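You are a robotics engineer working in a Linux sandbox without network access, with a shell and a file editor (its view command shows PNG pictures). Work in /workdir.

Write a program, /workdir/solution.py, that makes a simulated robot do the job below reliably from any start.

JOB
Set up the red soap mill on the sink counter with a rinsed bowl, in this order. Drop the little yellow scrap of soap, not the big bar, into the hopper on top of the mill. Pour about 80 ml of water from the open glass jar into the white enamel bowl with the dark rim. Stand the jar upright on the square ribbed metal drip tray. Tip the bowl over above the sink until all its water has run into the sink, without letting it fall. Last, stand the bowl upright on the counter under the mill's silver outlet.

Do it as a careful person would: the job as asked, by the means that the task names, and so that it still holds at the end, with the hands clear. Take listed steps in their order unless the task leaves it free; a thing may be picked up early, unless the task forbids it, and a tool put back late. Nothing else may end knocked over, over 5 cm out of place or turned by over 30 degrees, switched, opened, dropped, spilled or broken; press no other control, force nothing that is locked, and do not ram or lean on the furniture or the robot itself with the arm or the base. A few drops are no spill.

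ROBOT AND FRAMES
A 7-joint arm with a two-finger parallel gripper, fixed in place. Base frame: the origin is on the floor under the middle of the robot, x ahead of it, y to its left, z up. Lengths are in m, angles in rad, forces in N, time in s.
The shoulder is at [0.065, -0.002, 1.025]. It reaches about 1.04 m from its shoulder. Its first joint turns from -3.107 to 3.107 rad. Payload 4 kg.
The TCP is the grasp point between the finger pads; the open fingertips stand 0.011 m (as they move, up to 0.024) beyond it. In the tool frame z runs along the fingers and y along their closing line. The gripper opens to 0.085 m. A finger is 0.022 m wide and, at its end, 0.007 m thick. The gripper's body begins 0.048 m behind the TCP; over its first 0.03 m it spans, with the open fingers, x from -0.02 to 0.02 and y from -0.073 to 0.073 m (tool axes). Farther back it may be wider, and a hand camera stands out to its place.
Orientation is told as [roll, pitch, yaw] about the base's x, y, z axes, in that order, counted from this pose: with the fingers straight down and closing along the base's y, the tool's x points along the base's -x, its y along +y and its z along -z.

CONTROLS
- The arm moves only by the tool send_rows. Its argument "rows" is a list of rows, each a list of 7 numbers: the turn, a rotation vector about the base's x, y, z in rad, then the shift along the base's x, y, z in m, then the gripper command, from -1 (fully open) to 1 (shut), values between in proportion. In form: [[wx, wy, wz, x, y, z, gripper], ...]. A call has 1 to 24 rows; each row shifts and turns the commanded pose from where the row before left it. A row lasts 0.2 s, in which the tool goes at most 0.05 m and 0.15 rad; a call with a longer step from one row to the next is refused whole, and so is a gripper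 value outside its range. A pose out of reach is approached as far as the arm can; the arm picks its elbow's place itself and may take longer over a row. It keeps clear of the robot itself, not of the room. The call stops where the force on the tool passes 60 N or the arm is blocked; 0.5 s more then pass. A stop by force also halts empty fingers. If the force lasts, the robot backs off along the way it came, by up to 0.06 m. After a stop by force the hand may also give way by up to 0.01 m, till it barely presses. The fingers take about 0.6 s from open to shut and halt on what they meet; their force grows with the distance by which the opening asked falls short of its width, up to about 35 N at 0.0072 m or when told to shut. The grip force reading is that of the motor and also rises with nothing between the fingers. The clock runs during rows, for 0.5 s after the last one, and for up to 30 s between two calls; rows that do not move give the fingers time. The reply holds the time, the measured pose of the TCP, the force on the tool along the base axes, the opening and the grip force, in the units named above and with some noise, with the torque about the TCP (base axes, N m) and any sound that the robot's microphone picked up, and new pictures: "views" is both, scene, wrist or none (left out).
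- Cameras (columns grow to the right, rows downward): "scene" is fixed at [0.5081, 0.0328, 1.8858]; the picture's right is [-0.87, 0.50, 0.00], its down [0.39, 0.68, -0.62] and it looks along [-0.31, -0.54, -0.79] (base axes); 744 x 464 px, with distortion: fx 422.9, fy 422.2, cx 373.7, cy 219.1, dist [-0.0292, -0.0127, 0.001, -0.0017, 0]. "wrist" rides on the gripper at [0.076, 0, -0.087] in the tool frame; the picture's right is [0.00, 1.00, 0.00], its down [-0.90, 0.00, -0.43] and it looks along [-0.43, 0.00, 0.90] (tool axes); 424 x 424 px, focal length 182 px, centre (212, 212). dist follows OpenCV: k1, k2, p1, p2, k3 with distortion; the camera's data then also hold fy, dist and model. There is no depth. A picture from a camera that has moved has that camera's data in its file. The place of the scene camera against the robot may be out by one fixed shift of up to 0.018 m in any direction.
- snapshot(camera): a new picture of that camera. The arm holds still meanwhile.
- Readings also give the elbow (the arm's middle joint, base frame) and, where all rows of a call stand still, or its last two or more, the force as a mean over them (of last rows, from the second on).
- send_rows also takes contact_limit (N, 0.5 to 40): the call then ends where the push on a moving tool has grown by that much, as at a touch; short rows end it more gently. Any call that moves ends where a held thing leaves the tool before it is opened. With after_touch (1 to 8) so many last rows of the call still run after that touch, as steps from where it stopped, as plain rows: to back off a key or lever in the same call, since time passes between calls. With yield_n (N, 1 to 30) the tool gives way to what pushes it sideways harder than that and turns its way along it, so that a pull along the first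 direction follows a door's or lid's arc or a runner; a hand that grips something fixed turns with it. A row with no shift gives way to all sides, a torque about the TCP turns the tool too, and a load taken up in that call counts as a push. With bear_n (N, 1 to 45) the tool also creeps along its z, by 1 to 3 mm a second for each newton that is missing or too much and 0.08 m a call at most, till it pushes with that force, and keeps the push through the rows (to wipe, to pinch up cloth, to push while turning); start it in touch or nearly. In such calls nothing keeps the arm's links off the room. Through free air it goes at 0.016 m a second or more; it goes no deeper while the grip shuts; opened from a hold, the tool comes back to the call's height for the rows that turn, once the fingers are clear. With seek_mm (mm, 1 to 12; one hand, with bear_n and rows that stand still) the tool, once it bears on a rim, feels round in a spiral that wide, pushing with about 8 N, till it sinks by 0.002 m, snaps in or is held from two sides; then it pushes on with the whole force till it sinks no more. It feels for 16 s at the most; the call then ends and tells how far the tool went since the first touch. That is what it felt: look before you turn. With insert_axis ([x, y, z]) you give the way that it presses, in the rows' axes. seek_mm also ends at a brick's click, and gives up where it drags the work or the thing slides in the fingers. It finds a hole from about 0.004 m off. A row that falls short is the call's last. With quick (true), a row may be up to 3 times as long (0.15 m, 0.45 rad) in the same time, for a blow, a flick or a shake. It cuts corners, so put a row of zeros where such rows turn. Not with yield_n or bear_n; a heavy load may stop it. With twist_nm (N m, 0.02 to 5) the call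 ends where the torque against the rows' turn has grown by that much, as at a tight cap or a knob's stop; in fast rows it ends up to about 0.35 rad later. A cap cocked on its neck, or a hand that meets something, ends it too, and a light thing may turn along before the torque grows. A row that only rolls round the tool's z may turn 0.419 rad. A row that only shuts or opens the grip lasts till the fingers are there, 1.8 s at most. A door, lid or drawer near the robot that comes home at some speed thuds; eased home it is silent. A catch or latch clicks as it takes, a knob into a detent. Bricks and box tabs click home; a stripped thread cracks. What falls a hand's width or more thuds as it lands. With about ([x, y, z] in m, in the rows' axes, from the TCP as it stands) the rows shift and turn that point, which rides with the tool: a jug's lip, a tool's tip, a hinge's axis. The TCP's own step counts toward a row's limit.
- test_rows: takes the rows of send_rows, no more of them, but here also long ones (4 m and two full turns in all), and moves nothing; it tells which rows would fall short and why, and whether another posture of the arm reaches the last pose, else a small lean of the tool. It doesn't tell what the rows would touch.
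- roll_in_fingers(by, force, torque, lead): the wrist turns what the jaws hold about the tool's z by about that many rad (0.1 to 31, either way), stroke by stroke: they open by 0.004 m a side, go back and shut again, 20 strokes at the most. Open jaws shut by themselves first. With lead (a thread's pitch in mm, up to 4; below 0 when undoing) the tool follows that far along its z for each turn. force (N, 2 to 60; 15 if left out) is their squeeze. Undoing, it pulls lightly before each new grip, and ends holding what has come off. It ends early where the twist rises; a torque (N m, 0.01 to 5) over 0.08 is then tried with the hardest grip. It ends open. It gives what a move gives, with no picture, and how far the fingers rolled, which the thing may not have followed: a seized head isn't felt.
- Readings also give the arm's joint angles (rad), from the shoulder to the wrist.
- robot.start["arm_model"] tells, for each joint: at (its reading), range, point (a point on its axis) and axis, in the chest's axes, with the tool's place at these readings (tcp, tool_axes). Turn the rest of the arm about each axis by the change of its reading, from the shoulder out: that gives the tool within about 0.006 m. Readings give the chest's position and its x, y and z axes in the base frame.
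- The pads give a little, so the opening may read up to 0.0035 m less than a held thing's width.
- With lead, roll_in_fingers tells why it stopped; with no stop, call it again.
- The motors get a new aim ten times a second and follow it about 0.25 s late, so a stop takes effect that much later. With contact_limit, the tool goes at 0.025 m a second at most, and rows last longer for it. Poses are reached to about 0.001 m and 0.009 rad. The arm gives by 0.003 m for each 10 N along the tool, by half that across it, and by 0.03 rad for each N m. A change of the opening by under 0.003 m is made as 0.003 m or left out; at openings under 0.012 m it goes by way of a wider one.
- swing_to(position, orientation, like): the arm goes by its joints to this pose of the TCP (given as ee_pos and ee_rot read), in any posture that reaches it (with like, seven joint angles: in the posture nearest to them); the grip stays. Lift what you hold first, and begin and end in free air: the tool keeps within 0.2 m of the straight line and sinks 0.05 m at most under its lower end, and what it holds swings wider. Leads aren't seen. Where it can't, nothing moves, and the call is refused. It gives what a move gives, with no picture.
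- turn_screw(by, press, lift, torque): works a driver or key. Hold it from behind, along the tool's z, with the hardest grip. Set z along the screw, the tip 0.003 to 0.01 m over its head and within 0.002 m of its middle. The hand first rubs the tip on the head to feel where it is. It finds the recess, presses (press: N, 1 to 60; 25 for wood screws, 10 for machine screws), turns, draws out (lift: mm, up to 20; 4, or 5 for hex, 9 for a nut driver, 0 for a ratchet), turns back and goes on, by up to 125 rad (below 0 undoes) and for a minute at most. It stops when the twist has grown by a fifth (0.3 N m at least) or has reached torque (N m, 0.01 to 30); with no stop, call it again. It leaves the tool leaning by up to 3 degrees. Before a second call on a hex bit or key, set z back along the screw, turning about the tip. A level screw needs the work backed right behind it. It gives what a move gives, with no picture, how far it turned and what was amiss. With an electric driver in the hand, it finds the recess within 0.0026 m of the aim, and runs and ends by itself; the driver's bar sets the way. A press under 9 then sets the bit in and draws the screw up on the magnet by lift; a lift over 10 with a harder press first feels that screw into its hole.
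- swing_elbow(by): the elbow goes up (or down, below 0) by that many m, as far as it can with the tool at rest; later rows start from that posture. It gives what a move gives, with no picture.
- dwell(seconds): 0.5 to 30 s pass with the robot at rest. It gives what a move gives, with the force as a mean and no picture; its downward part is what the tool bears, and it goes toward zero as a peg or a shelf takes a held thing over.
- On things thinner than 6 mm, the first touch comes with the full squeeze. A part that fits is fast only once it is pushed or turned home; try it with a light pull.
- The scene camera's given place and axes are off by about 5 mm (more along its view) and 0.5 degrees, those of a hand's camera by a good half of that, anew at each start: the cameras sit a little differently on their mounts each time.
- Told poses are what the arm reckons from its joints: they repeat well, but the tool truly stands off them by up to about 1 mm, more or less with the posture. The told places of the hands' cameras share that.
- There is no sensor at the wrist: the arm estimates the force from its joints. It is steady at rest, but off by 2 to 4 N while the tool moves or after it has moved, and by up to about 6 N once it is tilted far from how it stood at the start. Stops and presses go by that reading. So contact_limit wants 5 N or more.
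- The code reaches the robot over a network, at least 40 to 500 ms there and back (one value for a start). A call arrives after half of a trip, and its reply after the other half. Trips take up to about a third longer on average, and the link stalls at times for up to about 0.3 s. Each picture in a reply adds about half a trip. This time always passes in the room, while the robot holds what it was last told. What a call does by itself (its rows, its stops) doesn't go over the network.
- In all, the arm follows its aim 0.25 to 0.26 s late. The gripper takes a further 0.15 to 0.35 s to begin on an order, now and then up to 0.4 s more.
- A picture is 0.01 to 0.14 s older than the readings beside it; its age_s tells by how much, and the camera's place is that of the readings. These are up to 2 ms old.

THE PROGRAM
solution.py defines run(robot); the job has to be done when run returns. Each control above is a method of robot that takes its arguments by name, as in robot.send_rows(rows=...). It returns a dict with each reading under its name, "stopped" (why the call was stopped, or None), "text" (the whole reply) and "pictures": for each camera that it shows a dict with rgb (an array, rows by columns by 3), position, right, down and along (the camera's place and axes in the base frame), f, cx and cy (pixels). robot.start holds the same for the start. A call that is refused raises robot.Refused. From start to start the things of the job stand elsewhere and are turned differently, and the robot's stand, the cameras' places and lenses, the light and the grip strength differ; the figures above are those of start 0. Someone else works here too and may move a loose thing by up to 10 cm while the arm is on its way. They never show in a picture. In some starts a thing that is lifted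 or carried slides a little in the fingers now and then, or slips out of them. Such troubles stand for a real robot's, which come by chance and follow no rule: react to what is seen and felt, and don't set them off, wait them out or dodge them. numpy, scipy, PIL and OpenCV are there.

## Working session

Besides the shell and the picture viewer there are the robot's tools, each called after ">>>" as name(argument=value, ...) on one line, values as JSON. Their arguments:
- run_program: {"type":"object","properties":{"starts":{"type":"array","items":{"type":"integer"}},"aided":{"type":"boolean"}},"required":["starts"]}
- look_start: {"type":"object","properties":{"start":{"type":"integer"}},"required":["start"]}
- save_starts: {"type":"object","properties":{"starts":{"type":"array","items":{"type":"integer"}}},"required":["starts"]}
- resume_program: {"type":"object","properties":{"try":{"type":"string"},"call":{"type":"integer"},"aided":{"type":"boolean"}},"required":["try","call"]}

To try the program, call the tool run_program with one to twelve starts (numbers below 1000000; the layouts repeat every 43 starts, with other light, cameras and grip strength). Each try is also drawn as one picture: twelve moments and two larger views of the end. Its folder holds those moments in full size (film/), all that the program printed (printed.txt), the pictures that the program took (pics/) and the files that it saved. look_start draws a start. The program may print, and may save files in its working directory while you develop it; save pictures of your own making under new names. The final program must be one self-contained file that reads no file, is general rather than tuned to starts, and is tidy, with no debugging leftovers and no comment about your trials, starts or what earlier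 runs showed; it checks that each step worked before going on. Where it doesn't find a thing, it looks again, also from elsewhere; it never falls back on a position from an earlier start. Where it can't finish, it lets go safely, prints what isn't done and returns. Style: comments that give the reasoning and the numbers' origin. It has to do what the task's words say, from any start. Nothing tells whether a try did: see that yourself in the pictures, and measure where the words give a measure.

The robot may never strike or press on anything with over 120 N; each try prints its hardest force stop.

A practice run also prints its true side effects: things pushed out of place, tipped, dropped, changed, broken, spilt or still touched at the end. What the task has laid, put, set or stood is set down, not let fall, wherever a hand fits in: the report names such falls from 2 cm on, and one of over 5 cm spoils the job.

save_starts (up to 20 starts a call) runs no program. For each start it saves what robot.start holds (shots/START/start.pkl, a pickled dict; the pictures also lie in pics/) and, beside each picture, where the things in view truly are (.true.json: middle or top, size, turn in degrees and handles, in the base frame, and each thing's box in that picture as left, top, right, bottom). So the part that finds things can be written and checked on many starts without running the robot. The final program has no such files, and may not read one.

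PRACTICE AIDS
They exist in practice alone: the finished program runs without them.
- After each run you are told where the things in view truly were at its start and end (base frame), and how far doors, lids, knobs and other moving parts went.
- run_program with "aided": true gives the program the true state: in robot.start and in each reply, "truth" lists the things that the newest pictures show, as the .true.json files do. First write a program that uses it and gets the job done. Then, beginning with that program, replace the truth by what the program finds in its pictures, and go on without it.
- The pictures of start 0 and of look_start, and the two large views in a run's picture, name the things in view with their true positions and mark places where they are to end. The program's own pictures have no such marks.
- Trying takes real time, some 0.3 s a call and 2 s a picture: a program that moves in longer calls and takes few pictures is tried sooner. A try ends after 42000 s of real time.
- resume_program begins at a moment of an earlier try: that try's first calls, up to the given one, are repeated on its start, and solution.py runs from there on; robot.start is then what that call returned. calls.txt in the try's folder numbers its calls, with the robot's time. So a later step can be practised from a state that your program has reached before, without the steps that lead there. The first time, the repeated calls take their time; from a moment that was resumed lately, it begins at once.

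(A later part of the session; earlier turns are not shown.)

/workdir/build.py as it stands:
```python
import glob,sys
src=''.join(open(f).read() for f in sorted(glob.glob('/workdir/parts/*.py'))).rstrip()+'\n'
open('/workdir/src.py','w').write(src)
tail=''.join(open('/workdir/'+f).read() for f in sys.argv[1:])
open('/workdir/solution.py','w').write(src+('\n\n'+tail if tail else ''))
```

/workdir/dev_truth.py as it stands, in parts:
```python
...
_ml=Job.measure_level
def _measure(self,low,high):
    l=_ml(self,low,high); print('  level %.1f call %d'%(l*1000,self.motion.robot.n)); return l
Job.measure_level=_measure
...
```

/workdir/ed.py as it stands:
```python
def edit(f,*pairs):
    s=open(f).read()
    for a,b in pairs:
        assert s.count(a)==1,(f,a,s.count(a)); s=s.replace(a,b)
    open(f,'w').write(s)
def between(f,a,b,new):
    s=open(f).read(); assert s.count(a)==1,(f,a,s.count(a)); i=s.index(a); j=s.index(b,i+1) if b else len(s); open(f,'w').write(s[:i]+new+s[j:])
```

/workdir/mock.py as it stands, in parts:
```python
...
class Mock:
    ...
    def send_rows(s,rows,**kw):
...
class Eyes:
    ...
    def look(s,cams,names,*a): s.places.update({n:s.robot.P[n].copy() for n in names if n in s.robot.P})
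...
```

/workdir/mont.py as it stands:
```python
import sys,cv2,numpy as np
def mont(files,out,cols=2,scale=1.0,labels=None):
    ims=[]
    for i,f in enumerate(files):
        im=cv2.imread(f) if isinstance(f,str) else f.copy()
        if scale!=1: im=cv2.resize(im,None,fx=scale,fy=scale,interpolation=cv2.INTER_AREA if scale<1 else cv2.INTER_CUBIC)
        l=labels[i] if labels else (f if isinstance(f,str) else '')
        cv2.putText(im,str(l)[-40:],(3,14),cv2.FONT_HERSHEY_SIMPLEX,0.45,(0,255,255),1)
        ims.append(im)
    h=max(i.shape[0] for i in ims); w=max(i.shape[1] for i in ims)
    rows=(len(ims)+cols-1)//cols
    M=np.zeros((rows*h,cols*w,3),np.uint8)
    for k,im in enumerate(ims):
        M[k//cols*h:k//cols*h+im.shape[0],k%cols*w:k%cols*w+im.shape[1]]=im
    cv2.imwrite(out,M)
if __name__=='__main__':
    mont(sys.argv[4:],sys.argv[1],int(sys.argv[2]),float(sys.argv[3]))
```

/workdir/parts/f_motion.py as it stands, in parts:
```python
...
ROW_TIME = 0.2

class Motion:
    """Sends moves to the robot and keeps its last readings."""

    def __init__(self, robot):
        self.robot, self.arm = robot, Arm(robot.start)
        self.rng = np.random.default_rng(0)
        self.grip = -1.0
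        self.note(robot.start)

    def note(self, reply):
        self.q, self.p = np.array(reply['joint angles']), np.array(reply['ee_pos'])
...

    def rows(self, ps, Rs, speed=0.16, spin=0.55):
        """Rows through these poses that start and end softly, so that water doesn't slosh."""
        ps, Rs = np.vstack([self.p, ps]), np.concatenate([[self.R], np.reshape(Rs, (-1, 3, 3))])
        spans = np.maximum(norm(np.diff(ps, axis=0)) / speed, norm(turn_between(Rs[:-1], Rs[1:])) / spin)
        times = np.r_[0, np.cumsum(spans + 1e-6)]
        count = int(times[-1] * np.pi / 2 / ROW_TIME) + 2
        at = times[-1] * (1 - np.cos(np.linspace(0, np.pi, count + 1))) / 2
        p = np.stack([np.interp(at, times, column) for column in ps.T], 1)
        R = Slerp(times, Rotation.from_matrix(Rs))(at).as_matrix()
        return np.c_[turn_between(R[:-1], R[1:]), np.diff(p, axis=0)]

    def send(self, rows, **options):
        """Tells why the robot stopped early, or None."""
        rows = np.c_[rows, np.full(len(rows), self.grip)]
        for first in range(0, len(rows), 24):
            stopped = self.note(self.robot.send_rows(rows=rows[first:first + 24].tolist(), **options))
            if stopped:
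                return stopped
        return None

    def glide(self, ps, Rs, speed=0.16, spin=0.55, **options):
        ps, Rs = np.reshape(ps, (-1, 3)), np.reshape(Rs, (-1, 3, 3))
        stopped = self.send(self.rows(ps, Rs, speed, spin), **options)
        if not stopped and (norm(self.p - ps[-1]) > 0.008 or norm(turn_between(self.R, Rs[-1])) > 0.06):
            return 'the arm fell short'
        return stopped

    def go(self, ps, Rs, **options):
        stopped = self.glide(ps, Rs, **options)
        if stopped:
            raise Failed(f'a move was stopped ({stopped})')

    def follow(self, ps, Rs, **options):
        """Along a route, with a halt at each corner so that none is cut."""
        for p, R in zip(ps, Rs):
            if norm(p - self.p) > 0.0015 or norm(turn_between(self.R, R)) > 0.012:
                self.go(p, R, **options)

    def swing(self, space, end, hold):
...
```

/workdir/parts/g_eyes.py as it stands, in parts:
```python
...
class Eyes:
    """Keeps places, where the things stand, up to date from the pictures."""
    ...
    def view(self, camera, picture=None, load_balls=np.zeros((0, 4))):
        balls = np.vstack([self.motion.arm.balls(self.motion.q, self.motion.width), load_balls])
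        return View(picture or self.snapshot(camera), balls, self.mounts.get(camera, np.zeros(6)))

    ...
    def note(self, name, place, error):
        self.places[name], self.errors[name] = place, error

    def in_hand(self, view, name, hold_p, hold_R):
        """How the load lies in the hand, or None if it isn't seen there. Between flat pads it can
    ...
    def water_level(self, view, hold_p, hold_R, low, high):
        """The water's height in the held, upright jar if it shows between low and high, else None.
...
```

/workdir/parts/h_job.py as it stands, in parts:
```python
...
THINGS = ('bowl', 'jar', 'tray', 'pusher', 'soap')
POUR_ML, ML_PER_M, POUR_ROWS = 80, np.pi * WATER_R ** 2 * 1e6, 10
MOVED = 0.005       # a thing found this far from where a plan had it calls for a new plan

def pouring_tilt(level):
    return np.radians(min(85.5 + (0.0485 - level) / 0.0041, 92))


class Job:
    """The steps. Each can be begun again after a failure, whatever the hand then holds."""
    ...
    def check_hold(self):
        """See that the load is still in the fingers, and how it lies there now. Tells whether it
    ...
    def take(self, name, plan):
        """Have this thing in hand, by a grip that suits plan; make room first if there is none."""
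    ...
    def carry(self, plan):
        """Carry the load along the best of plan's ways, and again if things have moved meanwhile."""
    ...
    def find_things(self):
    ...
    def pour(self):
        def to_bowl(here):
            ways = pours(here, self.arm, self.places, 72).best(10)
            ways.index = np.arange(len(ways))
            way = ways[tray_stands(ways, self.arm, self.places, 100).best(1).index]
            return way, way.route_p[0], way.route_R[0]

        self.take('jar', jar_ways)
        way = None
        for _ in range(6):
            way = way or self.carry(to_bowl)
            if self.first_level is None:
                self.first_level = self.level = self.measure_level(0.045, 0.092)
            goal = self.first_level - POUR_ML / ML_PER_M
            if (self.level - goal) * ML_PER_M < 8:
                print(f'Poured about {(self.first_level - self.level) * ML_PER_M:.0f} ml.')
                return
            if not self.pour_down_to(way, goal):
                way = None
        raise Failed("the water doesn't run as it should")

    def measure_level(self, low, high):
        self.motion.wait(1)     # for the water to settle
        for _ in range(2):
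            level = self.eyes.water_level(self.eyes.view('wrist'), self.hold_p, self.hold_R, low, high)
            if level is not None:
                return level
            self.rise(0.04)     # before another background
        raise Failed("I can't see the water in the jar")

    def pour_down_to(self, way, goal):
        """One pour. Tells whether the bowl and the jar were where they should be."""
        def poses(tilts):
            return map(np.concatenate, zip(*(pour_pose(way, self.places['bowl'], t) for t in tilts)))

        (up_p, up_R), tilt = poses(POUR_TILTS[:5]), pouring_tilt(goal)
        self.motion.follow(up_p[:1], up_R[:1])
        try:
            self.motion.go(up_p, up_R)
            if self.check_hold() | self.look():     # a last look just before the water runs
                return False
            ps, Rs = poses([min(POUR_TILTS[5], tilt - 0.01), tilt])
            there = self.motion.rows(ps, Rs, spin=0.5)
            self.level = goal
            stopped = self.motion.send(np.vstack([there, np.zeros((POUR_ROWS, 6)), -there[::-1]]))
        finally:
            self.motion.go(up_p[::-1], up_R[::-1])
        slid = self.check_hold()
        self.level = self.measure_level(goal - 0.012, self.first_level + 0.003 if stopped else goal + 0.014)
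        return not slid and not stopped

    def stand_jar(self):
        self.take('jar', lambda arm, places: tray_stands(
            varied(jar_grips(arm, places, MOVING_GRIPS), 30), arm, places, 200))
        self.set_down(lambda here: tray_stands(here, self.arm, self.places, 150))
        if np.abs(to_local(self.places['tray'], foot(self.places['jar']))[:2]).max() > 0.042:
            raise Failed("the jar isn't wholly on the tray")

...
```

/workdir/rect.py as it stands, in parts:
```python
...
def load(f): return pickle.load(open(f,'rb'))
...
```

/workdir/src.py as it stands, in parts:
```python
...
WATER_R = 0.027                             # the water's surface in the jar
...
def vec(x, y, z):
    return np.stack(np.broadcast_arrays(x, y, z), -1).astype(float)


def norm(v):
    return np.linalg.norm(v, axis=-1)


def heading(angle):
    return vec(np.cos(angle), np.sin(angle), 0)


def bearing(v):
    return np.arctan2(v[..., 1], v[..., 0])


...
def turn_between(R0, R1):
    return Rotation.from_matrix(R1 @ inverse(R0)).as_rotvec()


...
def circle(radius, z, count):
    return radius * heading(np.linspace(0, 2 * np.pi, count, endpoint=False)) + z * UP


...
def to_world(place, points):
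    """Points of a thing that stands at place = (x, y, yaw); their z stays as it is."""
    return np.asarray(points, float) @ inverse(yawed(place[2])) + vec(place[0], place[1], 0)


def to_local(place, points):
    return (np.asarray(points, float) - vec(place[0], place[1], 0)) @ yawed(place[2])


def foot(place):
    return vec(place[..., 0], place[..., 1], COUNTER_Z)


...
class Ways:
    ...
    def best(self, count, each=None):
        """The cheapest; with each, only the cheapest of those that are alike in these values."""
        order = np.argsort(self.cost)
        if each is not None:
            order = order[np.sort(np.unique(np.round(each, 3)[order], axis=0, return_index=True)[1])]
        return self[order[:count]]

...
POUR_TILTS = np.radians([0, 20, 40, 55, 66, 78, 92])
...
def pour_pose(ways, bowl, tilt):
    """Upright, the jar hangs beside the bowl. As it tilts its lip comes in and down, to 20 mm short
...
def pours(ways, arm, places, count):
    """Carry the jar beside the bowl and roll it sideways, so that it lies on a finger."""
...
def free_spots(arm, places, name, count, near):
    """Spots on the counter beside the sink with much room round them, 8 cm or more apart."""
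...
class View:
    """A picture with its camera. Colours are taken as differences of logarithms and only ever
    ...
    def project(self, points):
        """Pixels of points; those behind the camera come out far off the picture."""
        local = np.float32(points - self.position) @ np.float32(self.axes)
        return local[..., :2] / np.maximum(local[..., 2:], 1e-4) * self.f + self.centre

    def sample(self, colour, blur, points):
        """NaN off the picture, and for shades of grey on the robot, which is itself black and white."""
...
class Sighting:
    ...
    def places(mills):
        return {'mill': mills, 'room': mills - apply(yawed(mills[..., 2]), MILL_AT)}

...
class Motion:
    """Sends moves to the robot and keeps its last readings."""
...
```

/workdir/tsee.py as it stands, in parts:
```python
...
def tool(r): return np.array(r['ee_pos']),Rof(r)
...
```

View /workdir/v/a.png

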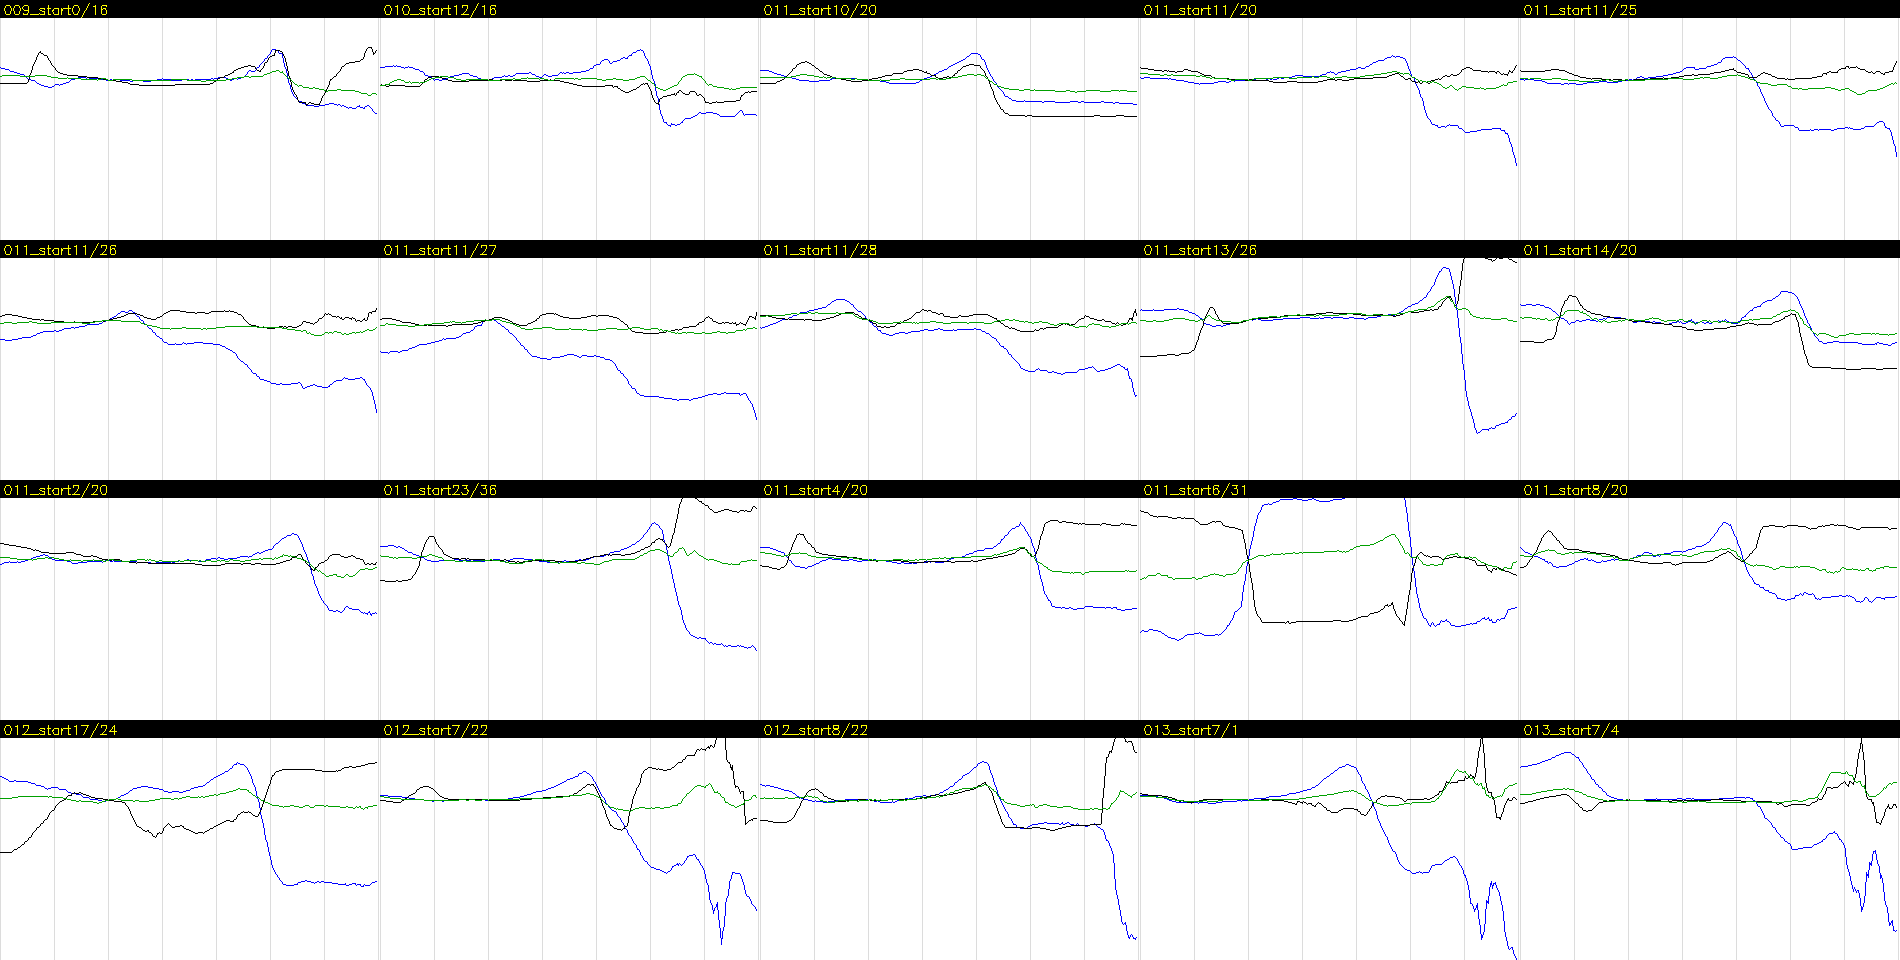

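```bash
cd /workdir && export OMP_NUM_THREADS=1 OPENBLAS_NUM_THREADS=1; python3 - <<'E'
from ed import *
between('parts/g_eyes.py',"    def water_level(self","    def soap_in_hopper",'''    def water_level(self, view, hold_p, hold_R, low, high):
        """The water's height in the held, upright jar if it shows between low and high, else None.
        Its surface is a disc that is bluest at the meniscus. Going up the far wall, the level is
        where the blue has begun to fall off, whether label or counter lies behind."""
        p, axis = self.motion.p + self.motion.R @ hold_p, self.motion.R @ hold_R[:, 2]
        levels = np.arange(low - 0.012, high + 0.006, 0.00025)
        arc = WATER_R * heading(bearing(p - view.position) + np.linspace(-0.7, 0.7, 29))
        blue = gaussian_filter1d(np.median(view.sample('blue', 0.5, p + levels[:, None, None] * axis + arc), 1), 2)
        humps = [i for i in find_peaks(blue, prominence=0.006)[0] if blue[i:i + 36].min() < blue[i] - 0.03]
        if not humps:
            return None
        top = max(humps, key=lambda i: blue[i])
        level = levels[top + np.argmax(blue[top:] < blue[top] - 0.02)]
        return level if low < level < high else None

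''')
E
python3 build.py; cat > twat4.py <<'E'
from tsee import *
C=pickle.load(open('watc.pkl','rb'))
class Rb: pass
r=Rb(); r.start=pickle.load(open('runs/012_start7/start.pkl','rb')); m=S.Motion(r); e=S.Eyes(r,m); last=None; o=''
for c in C:
    if c[1]==0: print(o); o=c[0]+' '; h0=None
    m.note(c[4]); e.mounts['wrist']=c[3]; w=e.view('wrist',c[2]); h0=h0 or c[5]
    h=e.in_hand(w,'jar',*h0) or h0
    f=lambda hold:(e.water_level(w,*hold,0.024,0.09) or 0)*1000
    o+=' %.1f/%.1f'%(f(h0),f(h))
print(o)
E
python3 twat4.py
```

```text
009_start0/16  72.8/72.8 72.3/73.5 73.0/73.0 72.8/73.5 73.0/73.3
010_start12/16  70.0/70.0 69.5/68.8 68.8/68.5 63.8/63.3 56.0/55.8 48.0/46.8
011_start10/20  62.3/62.8 60.8/61.5 52.3/52.8 51.0/51.8 39.0/39.8
011_start11/20  70.0/70.0 62.8/62.5 47.5/47.8 44.5/44.8 39.3/39.5
011_start13/26  78.0/78.3 56.3/56.0 41.8/42.8 40.3/40.0 35.8/36.0
011_start14/20  72.3/72.0 71.0/70.5 64.3/63.5 59.8/58.8 52.0/51.3
011_start2/20  76.3/76.5 61.3/61.3 47.5/50.5 45.3/47.3 36.5/37.8
011_start23/36  72.8/72.8 55.3/55.3 43.8/42.5 43.3/42.0 31.8/29.8
011_start4/20  70.3/70.3 65.8/66.3 57.0/57.8 54.3/54.3 44.5/45.8
011_start6/31  68.0/69.0 61.8/63.8 49.0/47.8 44.8/46.0 64.3/64.5
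011_start8/20  60.0/60.0 61.0/59.8 53.0/51.5 52.0/51.3 44.5/43.5
012_start17/24  66.8/66.8 34.3/34.5
012_start7/22  60.3/60.5 35.0/35.0
012_start8/22  63.3/63.0 33.5/32.8 28.3/27.5
013_start7/1  61.3/61.3 32.3/32.8
```

```bash
cd /workdir && export OMP_NUM_THREADS=1 OPENBLAS_NUM_THREADS=1; cat > wet.py <<'E'
"""counter round the poured-into bowl, in the pour's frame (pour direction = right), after the bowl has gone or before"""
from tsee import *
import sys
ims=[];L=[]
for d in [d for p in sys.argv[1].split(',') for d in sorted(glob.glob('runs/'+p+('' if 'start' in p else '*')))]:
    V=[pickle.load(open(f,'rb')) for f in sorted(glob.glob(d+'/v*.pkl'))]
    T=[v for v in V if v['held']=='jar' and (tool(v['reading'])[1]@v['hold'][1])[2,2]<0.6]
    if not T: continue
    v=T[0]; R=tool(v['reading'])[1]; tw=S.bearing((R@v['hold'][1])[:,2]); b=v['places']['bowl']; side=np.sign(np.cross(S.heading(tw),-R[:,2])[2])
    W=[(i,x) for i,x in enumerate(V) if x['cam']=='wrist' and (x['who'].startswith('tip_bowl>take>pick>') or 'wetlook' in x['who'])]
    for i,x in ([W[0]] if 'wetlook' not in W[-1][1]['who'] else W[-1:]):
        w=S.View(x,[]); g=np.arange(-0.15,0.15,0.001); X,Y=np.meshgrid(g,-g*side)
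        uv=w.project(S.to_world([b[0],b[1],tw],S.vec(X,Y,0.91))); im=cv2.remap(np.ascontiguousarray(x['rgb'][...,::-1]),uv,None,cv2.INTER_CUBIC).astype(float)
        m=np.percentile(im,65); im=np.uint8(np.clip((im/m-0.45)*360,0,255)); cv2.circle(im,(150,150),60,(0,0,255)); cv2.circle(im,(130,150),2,(0,0,255))
        im[:17]=0; ims.append(im); L.append('%s/%d'%(d[5:],i))
mont(ims,'v/a.png',int(sys.argv[2]),float(sys.argv[3]),L)
E
python3 wet.py 011,012 5 1.25
```

```text
(no output)
```

View /workdir/v/a.png

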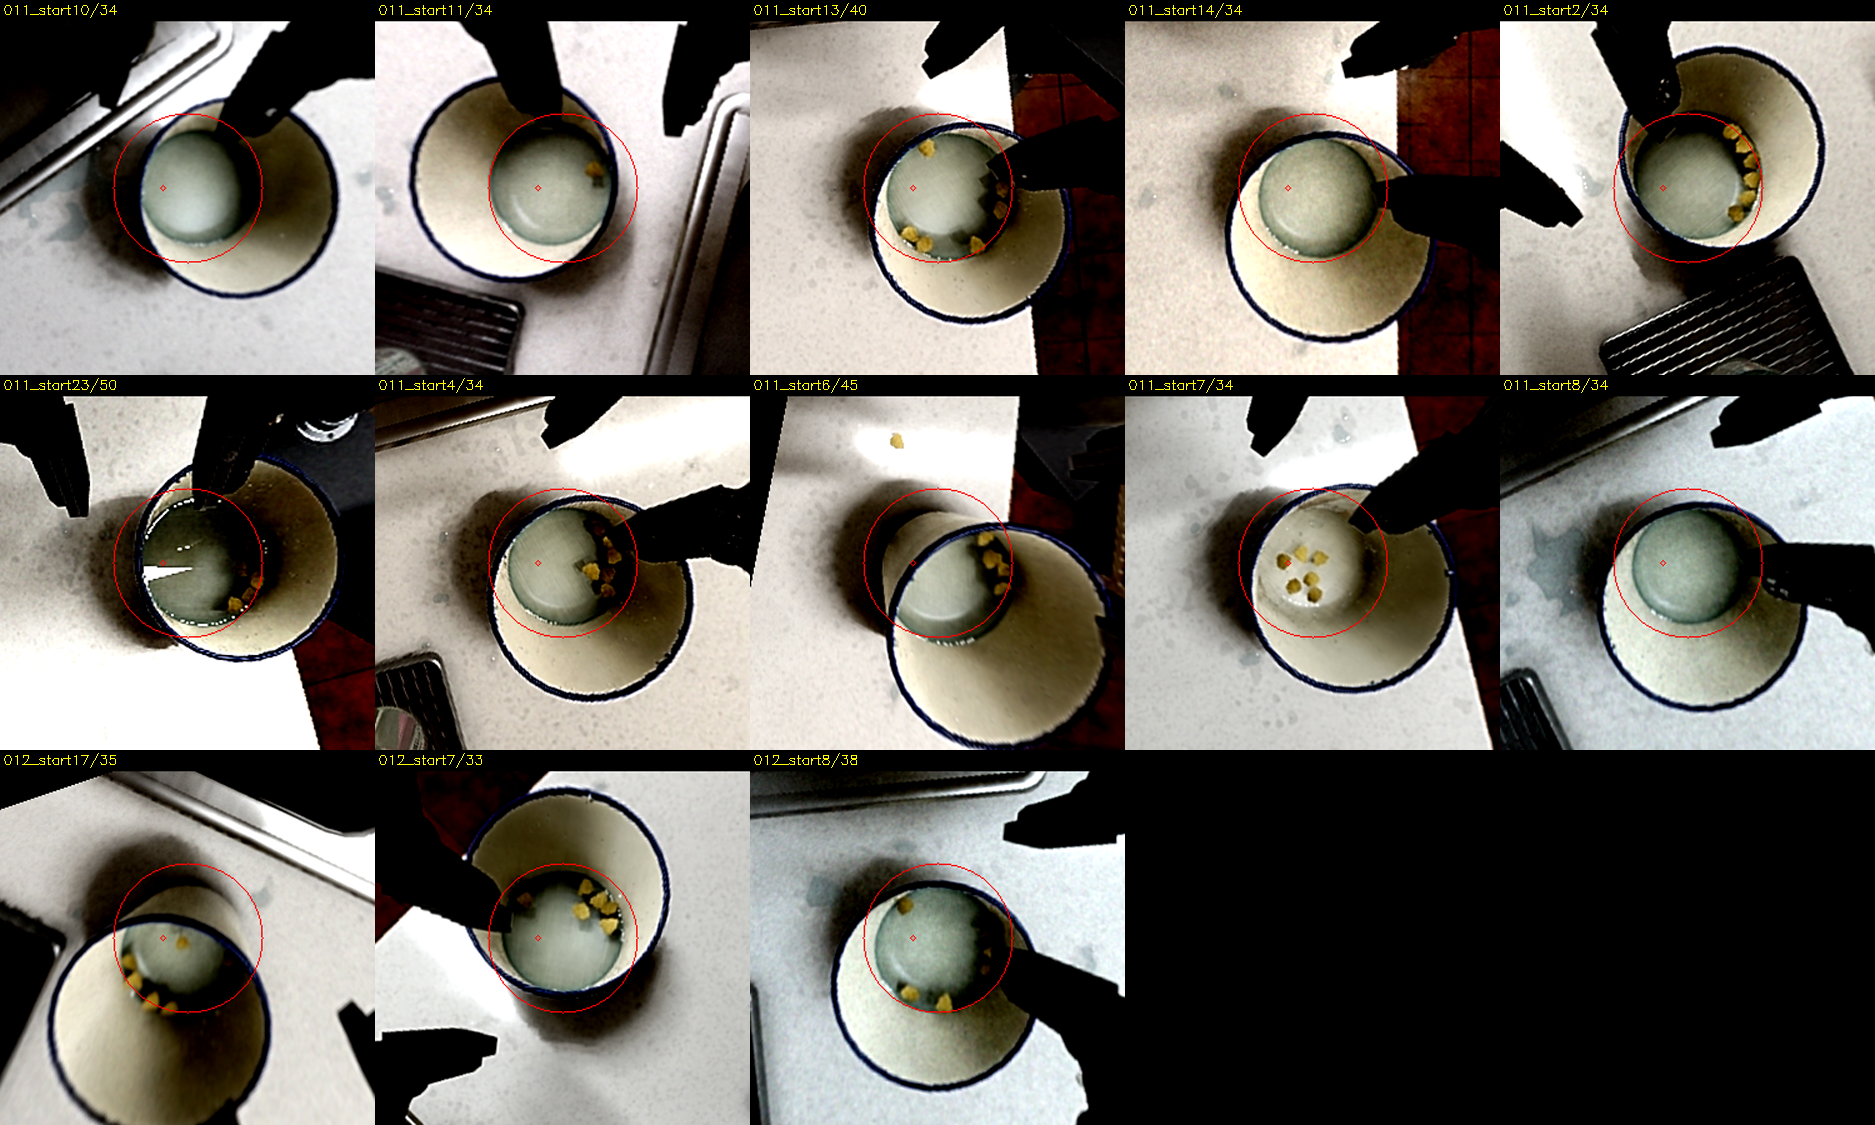

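```bash
cd /workdir && export OMP_NUM_THREADS=1 OPENBLAS_NUM_THREADS=1; python3 - <<'E'
from ed import *
between('parts/f_motion.py',"    def rows(self","    def go(self",'''    def send(self, rows, **options):
        """Tells why the robot stopped early, or None."""
        rows = np.c_[rows, np.full(len(rows), self.grip)]
        for first in range(0, len(rows), 24):
            stopped = self.note(self.robot.send_rows(rows=rows[first:first + 24].tolist(), **options))
            if stopped:
                return stopped
        return None

    def through(self, ps, Rs, **options):
        """Through these poses, a row for each."""
        ps, Rs = np.vstack([self.p, ps]), np.concatenate([[self.R], Rs])
        stopped = self.send(np.c_[turn_between(Rs[:-1], Rs[1:]), np.diff(ps, axis=0)], **options)
        if not stopped and (norm(self.p - ps[-1]) > 0.008 or norm(turn_between(self.R, Rs[-1])) > 0.06):
            return 'the arm fell short'
        return stopped

    def glide(self, ps, Rs, speed=0.16, spin=0.55, **options):
        """Through these poses, starting and ending softly so that water doesn't slosh."""
        ps, Rs = np.vstack([self.p, ps]), np.concatenate([[self.R], np.reshape(Rs, (-1, 3, 3))])
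        spans = np.maximum(norm(np.diff(ps, axis=0)) / speed, norm(turn_between(Rs[:-1], Rs[1:])) / spin)
        times = np.r_[0, np.cumsum(spans + 1e-6)]
        at = times[-1] * eased(int(times[-1] * np.pi / 2 / ROW_TIME) + 2)
        return self.through(np.stack([np.interp(at, times, column) for column in ps.T], 1),
                            Slerp(times, Rotation.from_matrix(Rs))(at).as_matrix(), **options)

''')
edit('parts/f_motion.py',("\n\nclass Motion:",'''

def eased(count):
    """Count shares of a way, the last one whole, with a soft start and end."""
    return (1 - np.cos(np.linspace(0, np.pi, count + 1)[1:])) / 2


class Motion:'''))
between('parts/h_job.py',"    def pour_down_to(self","    def stand_jar(self):",'''    def pour_down_to(self, way, goal):
        """One brisk pour; a slow trickle would run down the outside of the glass. Tells whether
        the bowl and the jar were where they should be."""
        def poses(tilts):
            return map(np.concatenate, zip(*(pour_pose(way, self.places['bowl'], t) for t in tilts)))

        ps, Rs = poses(POUR_TILTS[POUR_TILTS <= BRINK])
        self.motion.follow(ps[:1], Rs[:1])
        try:
            self.motion.go(ps, Rs)
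            if self.check_hold() | self.look():     # a last look just before the water runs
                return False
            # Over, a pause, and back, all in one call, so that the network has no say in the amount.
            self.level = goal
            stopped = self.motion.through(*poses(
                BRINK + (pouring_tilt(goal) - BRINK) * np.r_[eased(8), np.ones(8), 1 - eased(8)]))
        finally:
            self.motion.go(ps[::-1], Rs[::-1])
        slid = self.check_hold()
        if slid:
            way.hold_p, way.hold_R = self.hold_p[None], self.hold_R[None]
        self.level = self.measure_level(way, goal - 0.012, self.first_level + 0.003)
        return not slid and not stopped

''')
edit('parts/h_job.py',
("    def measure_level(self, low, high):\n","    def measure_level(self, way, low, high):\n"),
("self.eyes.view('wrist'), self.hold_p, self.hold_R, low, high)","self.eyes.view('wrist'), way.hold_p[0], way.hold_R[0], low, high)"),
("self.measure_level(0.045, 0.092)","self.measure_level(way, 0.045, 0.092)"),
("POUR_ML, ML_PER_M, POUR_ROWS = 80, np.pi * WATER_R ** 2 * 1e6, 10\n","POUR_ML, ML_PER_M = 80, 2950\nBRINK = POUR_TILTS[4]\n"),
("min(85.5 + (0.0485 - level) / 0.0041, 92)","min(89.6 + (0.0343 - level) / 0.0038, 92)"))
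edit('dev_truth.py',("def _measure(self,low,high):\n    l=_ml(self,low,high)","def _measure(self,*a):\n    l=_ml(self,*a)"))
E
cat > dev_exp.py <<'E'
def _run(robot):
    job=Job(robot); P=job.places; job.find_things(); job.take('jar',jar_ways)
    job.look=lambda *a:False
    P['real bowl']=P['bowl']
    for spot in free_spots(job.arm,P,'jar',6,job.motion.p):
        if to_local(P['room'],foot(spot))[0]<0.38: continue
        P['bowl']=spot
        def to_bowl(here):
            way=pours(here,job.arm,P,72).best(1); return way,way.route_p[0],way.route_R[0]
        try: way=job.carry(to_bowl); break
        except Failed: continue
    else: print('no spot'); return
    job.first_level=job.measure_level(way,0.045,0.092); job.pour_down_to(way,job.first_level-80/ML_PER_M)
    print('my ml %.1f'%((job.first_level-job.level)*ML_PER_M),'spot',to_local(P['room'],foot(spot)))
E
python3 build.py dev_truth.py dev_log.py dev_exp.py; python3 mock.py "[0]"
```

```text
 0  calls 174 swing 12 cpu 25 | Poured about 103 ml. / All steps are done.
```

>>> run_program(starts=[13,2,10,4,14,18], aided=true)

```text
start 13: the program ran to its end; ended at 82 s after 37 calls; force stops 0; side effects: spilled 73 ml or g; sill jar is still touched; something was spilt; picture: runs/014_start13/film.png
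truly, at the start (base frame, m): soap end middle [0.139, -0.536, 0.916], turned -85.0 degrees; soap mill hopper top [0.021, -0.658, 1.086], turned -135.0 degrees; glass jar middle [0.295, -0.467, 0.996], turned -10.0 degrees; enamel bowl middle [0.178, -0.378, 0.94], turned 21.0 degrees; drip tray top [0.333, -0.671, 0.911], turned 135.0 degrees; sink bowl middle [0.648, -0.266, 0.752], turned -135.0 degrees; mill catch spot top [0.083, -0.595, 0.91], turned 135.0 degrees
truly, at the end (base frame, m): soap end middle [0.139, -0.536, 0.916], turned -85.0 degrees; soap mill hopper top [0.021, -0.658, 1.086], turned -135.0 degrees; glass jar middle [-0.218, -0.654, 1.043], turned -1.0 degrees; enamel bowl middle [0.178, -0.378, 0.94], turned 21.0 degrees; drip tray top [0.333, -0.671, 0.911], turned 135.0 degrees; sink bowl middle [0.648, -0.266, 0.752], turned -135.0 degrees; mill catch spot top [0.083, -0.595, 0.91], turned 135.0 degrees; soap mill crank middle [0.009, -0.67, 1.045], turned to -0.0 degrees (shut 0.0, open 360.0); dosing cup middle [-0.134, -0.883, 0.948], turned -135.0 degrees; soap mill pusher middle [0.141, -0.735, 0.951], turned -135.0 degrees; dryer tank middle [-0.373, -1.034, 1.067], turned -135.0 degrees; top wash counter drawer middle [0.083, -0.732, 0.787], slid to 0.0 (shut 0.0, open 0.475)
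truly, parts that move: tap spout turns from 0 (shut) to 60 (open) degrees: 0 at the start, 0 to 0 on the way, 0 at the end; iron water filter tap turns from 0 (shut) to 90 (open) degrees: 0 at the start, 0 to 0 on the way, 0 at the end; soap mill crank turns from 0 (shut) to 360 (open) degrees: -0 at the start, -0 to -0 on the way, -0 at the end; conditioner dispenser plunger slides from 0 (shut) to 22 (open) mm: -0 at the start, -0 to -0 on the way, -0 at the end; top wash counter drawer slides from 0 (shut) to 475 (open) mm: 0 at the start, 0 to 0 on the way, 0 at the end; detergent dispenser plunger slides from 0 (shut) to 22 (open) mm: -0 at the start, -0 to -0 on the way, -0 at the end; tap lever turns from 0 (shut) to 40 (open) degrees: -0 at the start, -0 to -0 on the way, -0 at the end
  level 77.5 call 30
  goal 50.4 tilt 85.4
  level 52.1 call 37
my ml 74.8 spot [0.84 0.08 0.91]
calls 37 pictures 14 t 81.6 cpu 20

start 2: the program crashed; ended at 87 s after 42 calls; force stops 0; side effects: spilled 74 ml or g; sill jar is still touched; something was spilt; picture: runs/014_start2/film.png
truly, at the start (base frame, m): soap end middle [0.667, -0.098, 0.916], turned -158.0 degrees; soap mill hopper top [0.693, -0.014, 1.086], turned -45.0 degrees; glass jar middle [0.586, -0.016, 0.996], turned -135.0 degrees; enamel bowl middle [0.576, 0.192, 0.94], turned 56.0 degrees; drip tray top [0.668, 0.337, 0.911], turned -135.0 degrees; sink bowl middle [0.302, 0.613, 0.752], turned -45.0 degrees; mill catch spot top [0.631, 0.048, 0.91], turned -135.0 degrees; soap mill crank middle [0.705, -0.026, 1.045], turned to -0.0 degrees (shut 0.0, open 360.0); soap mill pusher middle [0.771, 0.106, 0.951], turned -45.0 degrees; dosing cup middle [0.88, -0.13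, 0.948], turned -45.0 degrees
truly, at the end (base frame, m): soap end middle [0.667, -0.098, 0.916], turned -158.0 degrees; soap mill hopper top [0.693, -0.014, 1.086], turned -45.0 degrees; glass jar middle [0.319, 0.152, 1.124], turned -105.0 degrees; enamel bowl middle [0.576, 0.192, 0.94], turned 56.0 degrees; drip tray top [0.668, 0.337, 0.911], turned -135.0 degrees; sink bowl middle [0.302, 0.613, 0.752], turned -45.0 degrees; mill catch spot top [0.631, 0.048, 0.91], turned -135.0 degrees; soap mill crank middle [0.705, -0.026, 1.045], turned to -0.0 degrees (shut 0.0, open 360.0)
truly, parts that move: soap mill crank turns from 0 (shut) to 360 (open) degrees: -0 at the start, -0 to -0 on the way, -0 at the end; iron water filter tap turns from 0 (shut) to 90 (open) degrees: 0 at the start, 0 to 0 on the way, 0 at the end; conditioner dispenser plunger slides from 0 (shut) to 22 (open) mm: -0 at the start, -0 to -0 on the way, -0 at the end; top wash counter drawer slides from 0 (shut) to 475 (open) mm: 0 at the start, 0 to 0 on the way, 0 at the end; detergent dispenser plunger slides from 0 (shut) to 22 (open) mm: -0 at the start, -0 to -0 on the way, -0 at the end; second wash counter drawer slides from 0 (shut) to 475 (open) mm: 0 at the start, 0 to 0 on the way, 0 at the end
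  change at call 7 [('soap', 'new')]
  unseen in hand jar call 30
  level 76.0 call 32
  goal 48.9 tilt 85.8
  unseen in hand jar call 37
calls 42 pictures 15 t 87.1 cpu 24
Traceback (most recent call last):
  File "solution.py", line 1889, in run
    try: _run(tap)
         ~~~~^^^^^
  File "solution.py", line 1904, in _run
    job.first_level=job.measure_level(way,0.045,0.092); job.pour_down_to(way,job.first_level-80/ML_PER_M)
                                                        ~~~~~~~~~~~~~~~~^^^^^^^^^^^^^^^^^^^^^^^^^^^^^^^^^
  File "solution.py", line 1777, in pour_down_to
    self.level = self.measure_level(way, goal - 0.012, self.first_level + 0.003)
                 ~~~~~~~~~~~~~~~~~~^^^^^^^^^^^^^^^^^^^^^^^^^^^^^^^^^^^^^^^^^^^^^
  File "solution.py", line 1841, in _measure
    l=_ml(self,*a); print('  level %.1f call %d'%(l*1000,self.motion.robot.n)); return l
  File "solution.py", line 1754, in measure_level
    raise Failed("I can't see the water in the jar")
<run_path>.Failed: I can't see the water in the jar

start 10: the program ran to its end; ended at 90 s after 38 calls; force stops 0; side effects: spilled 80 ml or g; sill jar is still touched; something was spilt; picture: runs/014_start10/film.png
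truly, at the start (base frame, m): soap end middle [0.697, -0.167, 0.916], turned -153.0 degrees; soap mill hopper top [0.728, -0.049, 1.086], turned -45.0 degrees; glass jar middle [0.641, 0.059, 0.996], turned -108.0 degrees; enamel bowl middle [0.489, 0.25, 0.94], turned -69.0 degrees; drip tray top [0.763, 0.241, 0.911], turned -135.0 degrees; sink bowl middle [0.337, 0.577, 0.752], turned -45.0 degrees; mill catch spot top [0.666, 0.013, 0.91], turned -135.0 degrees; soap mill crank middle [0.74, -0.061, 1.045], turned to -0.0 degrees (shut 0.0, open 360.0); soap mill pusher middle [0.806, 0.071, 0.951], turned -45.0 degrees; ribbed drip tray middle [0.763, 0.241, 0.916], turned -135.0 degrees; iron water filter tap middle [0.793, 0.311, 1.229], turned to 0.0 degrees (shut 0.0, open 90.0)
truly, at the end (base frame, m): soap end middle [0.697, -0.167, 0.916], turned -153.0 degrees; soap mill hopper top [0.728, -0.049, 1.086], turned -45.0 degrees; glass jar middle [0.627, 0.096, 1.045], turned -148.0 degrees; enamel bowl middle [0.489, 0.25, 0.94], turned -69.0 degrees; sink bowl middle [0.337, 0.577, 0.752], turned -45.0 degrees; mill catch spot top [0.666, 0.013, 0.91], turned -135.0 degrees; soap mill crank middle [0.74, -0.061, 1.045], turned to -0.0 degrees (shut 0.0, open 360.0); soap mill pusher middle [0.806, 0.071, 0.951], turned -45.0 degrees; ribbed drip tray middle [0.763, 0.241, 0.916], turned -135.0 degrees; top wash counter drawer middle [0.803, 0.013, 0.787], slid to 0.0 (shut 0.0, open 0.475); iron water filter tap middle [0.793, 0.311, 1.229], turned to 0.0 degrees (shut 0.0, open 90.0); conditioner dispenser plunger middle [0.951, 0.159, 1.178], slid to -0.0 (shut 0.0, open 0.022); laundry soap bar middle [0.791, 0.453, 0.927], turned -45.0 degrees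; second wash counter drawer middle [0.803, 0.013, 0.641], slid to 0.0 (shut 0.0, open 0.475)
truly, parts that move: soap mill crank turns from 0 (shut) to 360 (open) degrees: -0 at the start, -0 to -0 on the way, -0 at the end; iron water filter tap turns from 0 (shut) to 90 (open) degrees: 0 at the start, 0 to 0 on the way, 0 at the end; conditioner dispenser plunger slides from 0 (shut) to 22 (open) mm: -0 at the start, -0 to -0 on the way, -0 at the end; top wash counter drawer slides from 0 (shut) to 475 (open) mm: 0 at the start, 0 to 0 on the way, 0 at the end; detergent dispenser plunger slides from 0 (shut) to 22 (open) mm: -0 at the start, -0 to -0 on the way, -0 at the end; tap spout turns from 0 (shut) to 60 (open) degrees: 0 at the start, 0 to 0 on the way, 0 at the end; tap lever turns from 0 (shut) to 40 (open) degrees: -0 at the start, -0 to -0 on the way, -0 at the end; second wash counter drawer slides from 0 (shut) to 475 (open) mm: 0 at the start, 0 to 0 on the way, 0 at the end
  change at call 7 [('bowl', 'new'), ('tray', 'new')]
  level 58.3 call 31
  goal 31.1 tilt 90.4
  level 28.6 call 38
my ml 87.4 spot [0.5  0.08 0.91]
calls 38 pictures 14 t 89.7 cpu 23

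start 4: the program ran to its end; ended at 96 s after 41 calls; force stops 0; side effects: spilled 77 ml or g; sill jar is still touched; something was spilt; picture: runs/014_start4/film.png
truly, at the start (base frame, m): soap end middle [0.531, 0.165, 0.916], turned -16.0 degrees; soap mill hopper top [0.728, 0.092, 1.086], turned -45.0 degrees; glass jar middle [0.683, 0.216, 0.996], turned -124.0 degrees; enamel bowl middle [0.52, 0.347, 0.94], turned -60.0 degrees; drip tray top [0.748, 0.397, 0.911], turned -135.0 degrees; sink bowl middle [0.337, 0.719, 0.752], turned -45.0 degrees; mill catch spot top [0.666, 0.154, 0.91], turned -135.0 degrees
truly, at the end (base frame, m): soap end middle [0.531, 0.165, 0.916], turned -16.0 degrees; soap mill hopper top [0.728, 0.092, 1.086], turned -45.0 degrees; glass jar middle [0.677, 0.029, 1.043], turned -14.0 degrees; enamel bowl middle [0.52, 0.347, 0.94], turned -60.0 degrees; drip tray top [0.748, 0.397, 0.911], turned -135.0 degrees; sink bowl middle [0.337, 0.719, 0.752], turned -45.0 degrees; mill catch spot top [0.666, 0.154, 0.91], turned -135.0 degrees; soap mill crank middle [0.74, 0.08, 1.045], turned to -0.0 degrees (shut 0.0, open 360.0); soap mill pusher middle [0.806, 0.212, 0.951], turned -45.0 degrees; dosing cup middle [0.96, -0.069, 0.948], turned -45.0 degrees; top wash counter drawer middle [0.803, 0.154, 0.787], slid to 0.0 (shut 0.0, open 0.475); ribbed drip tray middle [0.748, 0.397, 0.916], turned -135.0 degrees; conditioner dispenser plunger middle [0.951, 0.301, 1.178], slid to -0.0 (shut 0.0, open 0.022); detergent dispenser plunger middle [1.085, 0.166, 1.178], slid to -0.0 (shut 0.0, open 0.022)
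truly, parts that move: iron water filter tap turns from 0 (shut) to 90 (open) degrees: 0 at the start, 0 to 0 on the way, 0 at the end; conditioner dispenser plunger slides from 0 (shut) to 22 (open) mm: -0 at the start, -0 to -0 on the way, -0 at the end; soap mill crank turns from 0 (shut) to 360 (open) degrees: -0 at the start, -0 to -0 on the way, -0 at the end; top wash counter drawer slides from 0 (shut) to 475 (open) mm: 0 at the start, 0 to 0 on the way, 0 at the end; detergent dispenser plunger slides from 0 (shut) to 22 (open) mm: -0 at the start, -0 to -0 on the way, -0 at the end; tap spout turns from 0 (shut) to 60 (open) degrees: 0 at the start, 0 to 0 on the way, 0 at the end; tap lever turns from 0 (shut) to 40 (open) degrees: -0 at the start, -0 to -0 on the way, -0 at the end; second wash counter drawer slides from 0 (shut) to 475 (open) mm: 0 at the start, 0 to 0 on the way, 0 at the end
  level 69.8 call 33
  goal 42.6 tilt 87.4
  level 41.6 call 41
my ml 82.9 spot [0.84 0.08 0.91]
calls 41 pictures 14 t 95.1 cpu 21

start 14: the program ran to its end; ended at 89 s after 41 calls; force stops 0; side effects: spilled 69 ml or g; sill jar is still touched; something was spilt; picture: runs/014_start14/film.png
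truly, at the start (base frame, m): soap end middle [0.469, -0.681, 0.916], turned -79.0 degrees; soap mill hopper top [0.53, -0.55, 1.086], turned -90.0 degrees; glass jar middle [0.588, -0.357, 0.996], turned -177.0 degrees; enamel bowl middle [0.444, -0.277, 0.94], turned 71.0 degrees; drip tray top [0.76, -0.37, 0.911], turned -180.0 degrees; sink bowl middle [0.696, 0.17, 0.752], turned -90.0 degrees; mill catch spot top [0.53, -0.462, 0.91], turned -180.0 degrees
truly, at the end (base frame, m): soap end middle [0.469, -0.681, 0.916], turned -79.0 degrees; soap mill hopper top [0.53, -0.55, 1.086], turned -90.0 degrees; glass jar middle [0.703, -0.211, 1.045], turned -157.0 degrees; enamel bowl middle [0.444, -0.277, 0.94], turned 71.0 degrees; drip tray top [0.76, -0.37, 0.911], turned -180.0 degrees; sink bowl middle [0.696, 0.17, 0.752], turned -90.0 degrees; mill catch spot top [0.53, -0.462, 0.91], turned -180.0 degrees; ribbed drip tray middle [0.76, -0.37, 0.916], turned -180.0 degrees; iron water filter tap middle [0.83, -0.341, 1.229], turned to 0.0 degrees (shut 0.0, open 90.0); laundry soap bar middle [0.93, -0.24, 0.927], turned -90.0 degrees; soap mill pusher middle [0.67, -0.52, 0.951], turned -90.0 degrees; conditioner dispenser plunger middle [0.835, -0.56, 1.178], slid to -0.0 (shut 0.0, open 0.022); soap mill crank middle [0.53, -0.567, 1.045], turned to -0.0 degrees (shut 0.0, open 360.0); tap lever middle [0.93, 0.11, 0.982], turned to -0.0 degrees (shut 0.0, open 40.0); tap spout middle [0.852, 0.17, 1.182], turned to 0.0 degrees (shut 0.0, open 60.0)
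truly, parts that move: iron water filter tap turns from 0 (shut) to 90 (open) degrees: 0 at the start, 0 to 0 on the way, 0 at the end; soap mill crank turns from 0 (shut) to 360 (open) degrees: -0 at the start, -0 to -0 on the way, -0 at the end; conditioner dispenser plunger slides from 0 (shut) to 22 (open) mm: -0 at the start, -0 to -0 on the way, -0 at the end; detergent dispenser plunger slides from 0 (shut) to 22 (open) mm: -0 at the start, -0 to -0 on the way, -0 at the end; tap spout turns from 0 (shut) to 60 (open) degrees: 0 at the start, 0 to 0 on the way, 0 at the end; tap lever turns from 0 (shut) to 40 (open) degrees: -0 at the start, -0 to -0 on the way, -0 at the end
  level 71.3 call 33
  goal 44.1 tilt 87.0
  level 46.1 call 41
my ml 74.1 spot [0.42 0.22 0.91]
calls 41 pictures 14 t 88.5 cpu 19

start 18: the program ran to its end; ended at 86 s after 39 calls; force stops 0; side effects: spilled 91 ml or g; sill jar is still touched; something was spilt; picture: runs/014_start18/film.png
truly, at the start (base frame, m): soap end middle [0.694, -0.045, 0.916], turned -43.0 degrees; glass jar middle [0.646, 0.029, 0.996], turned -41.0 degrees; enamel bowl middle [0.568, 0.377, 0.94], turned -38.0 degrees; drip tray top [0.794, 0.351, 0.911], turned -135.0 degrees; sink bowl middle [0.372, 0.683, 0.752], turned -45.0 degrees; mill catch spot top [0.701, 0.119, 0.91], turned -135.0 degrees; soap mill crank middle [0.776, 0.045, 1.045], turned to -0.0 degrees (shut 0.0, open 360.0)
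truly, at the end (base frame, m): soap end middle [0.694, -0.045, 0.916], turned -43.0 degrees; glass jar middle [0.438, 0.212, 1.043], turned -16.0 degrees; enamel bowl middle [0.568, 0.377, 0.94], turned -38.0 degrees; drip tray top [0.794, 0.351, 0.911], turned -135.0 degrees; sink bowl middle [0.372, 0.683, 0.752], turned -45.0 degrees; mill catch spot top [0.701, 0.119, 0.91], turned -135.0 degrees; soap mill crank middle [0.776, 0.045, 1.045], turned to -0.0 degrees (shut 0.0, open 360.0); ribbed drip tray middle [0.794, 0.351, 0.916], turned -135.0 degrees; soap mill pusher middle [0.841, 0.177, 0.951], turned -45.0 degrees
truly, parts that move: soap mill crank turns from 0 (shut) to 360 (open) degrees: -0 at the start, -0 to -0 on the way, -0 at the end; iron water filter tap turns from 0 (shut) to 90 (open) degrees: 0 at the start, 0 to 0 on the way, 0 at the end; conditioner dispenser plunger slides from 0 (shut) to 22 (open) mm: -0 at the start, -0 to -0 on the way, -0 at the end; top wash counter drawer slides from 0 (shut) to 475 (open) mm: 0 at the start, 0 to 0 on the way, 0 at the end; detergent dispenser plunger slides from 0 (shut) to 22 (open) mm: -0 at the start, -0 to -0 on the way, -0 at the end; second wash counter drawer slides from 0 (shut) to 475 (open) mm: 0 at the start, 0 to 0 on the way, 0 at the end
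  change at call 6 [('soap', 'new')]
  level 63.3 call 31
  goal 36.1 tilt 89.1
  level 28.1 call 39
my ml 103.6 spot [0.48 0.08 0.91]
calls 39 pictures 14 t 85.0 cpu 21
```

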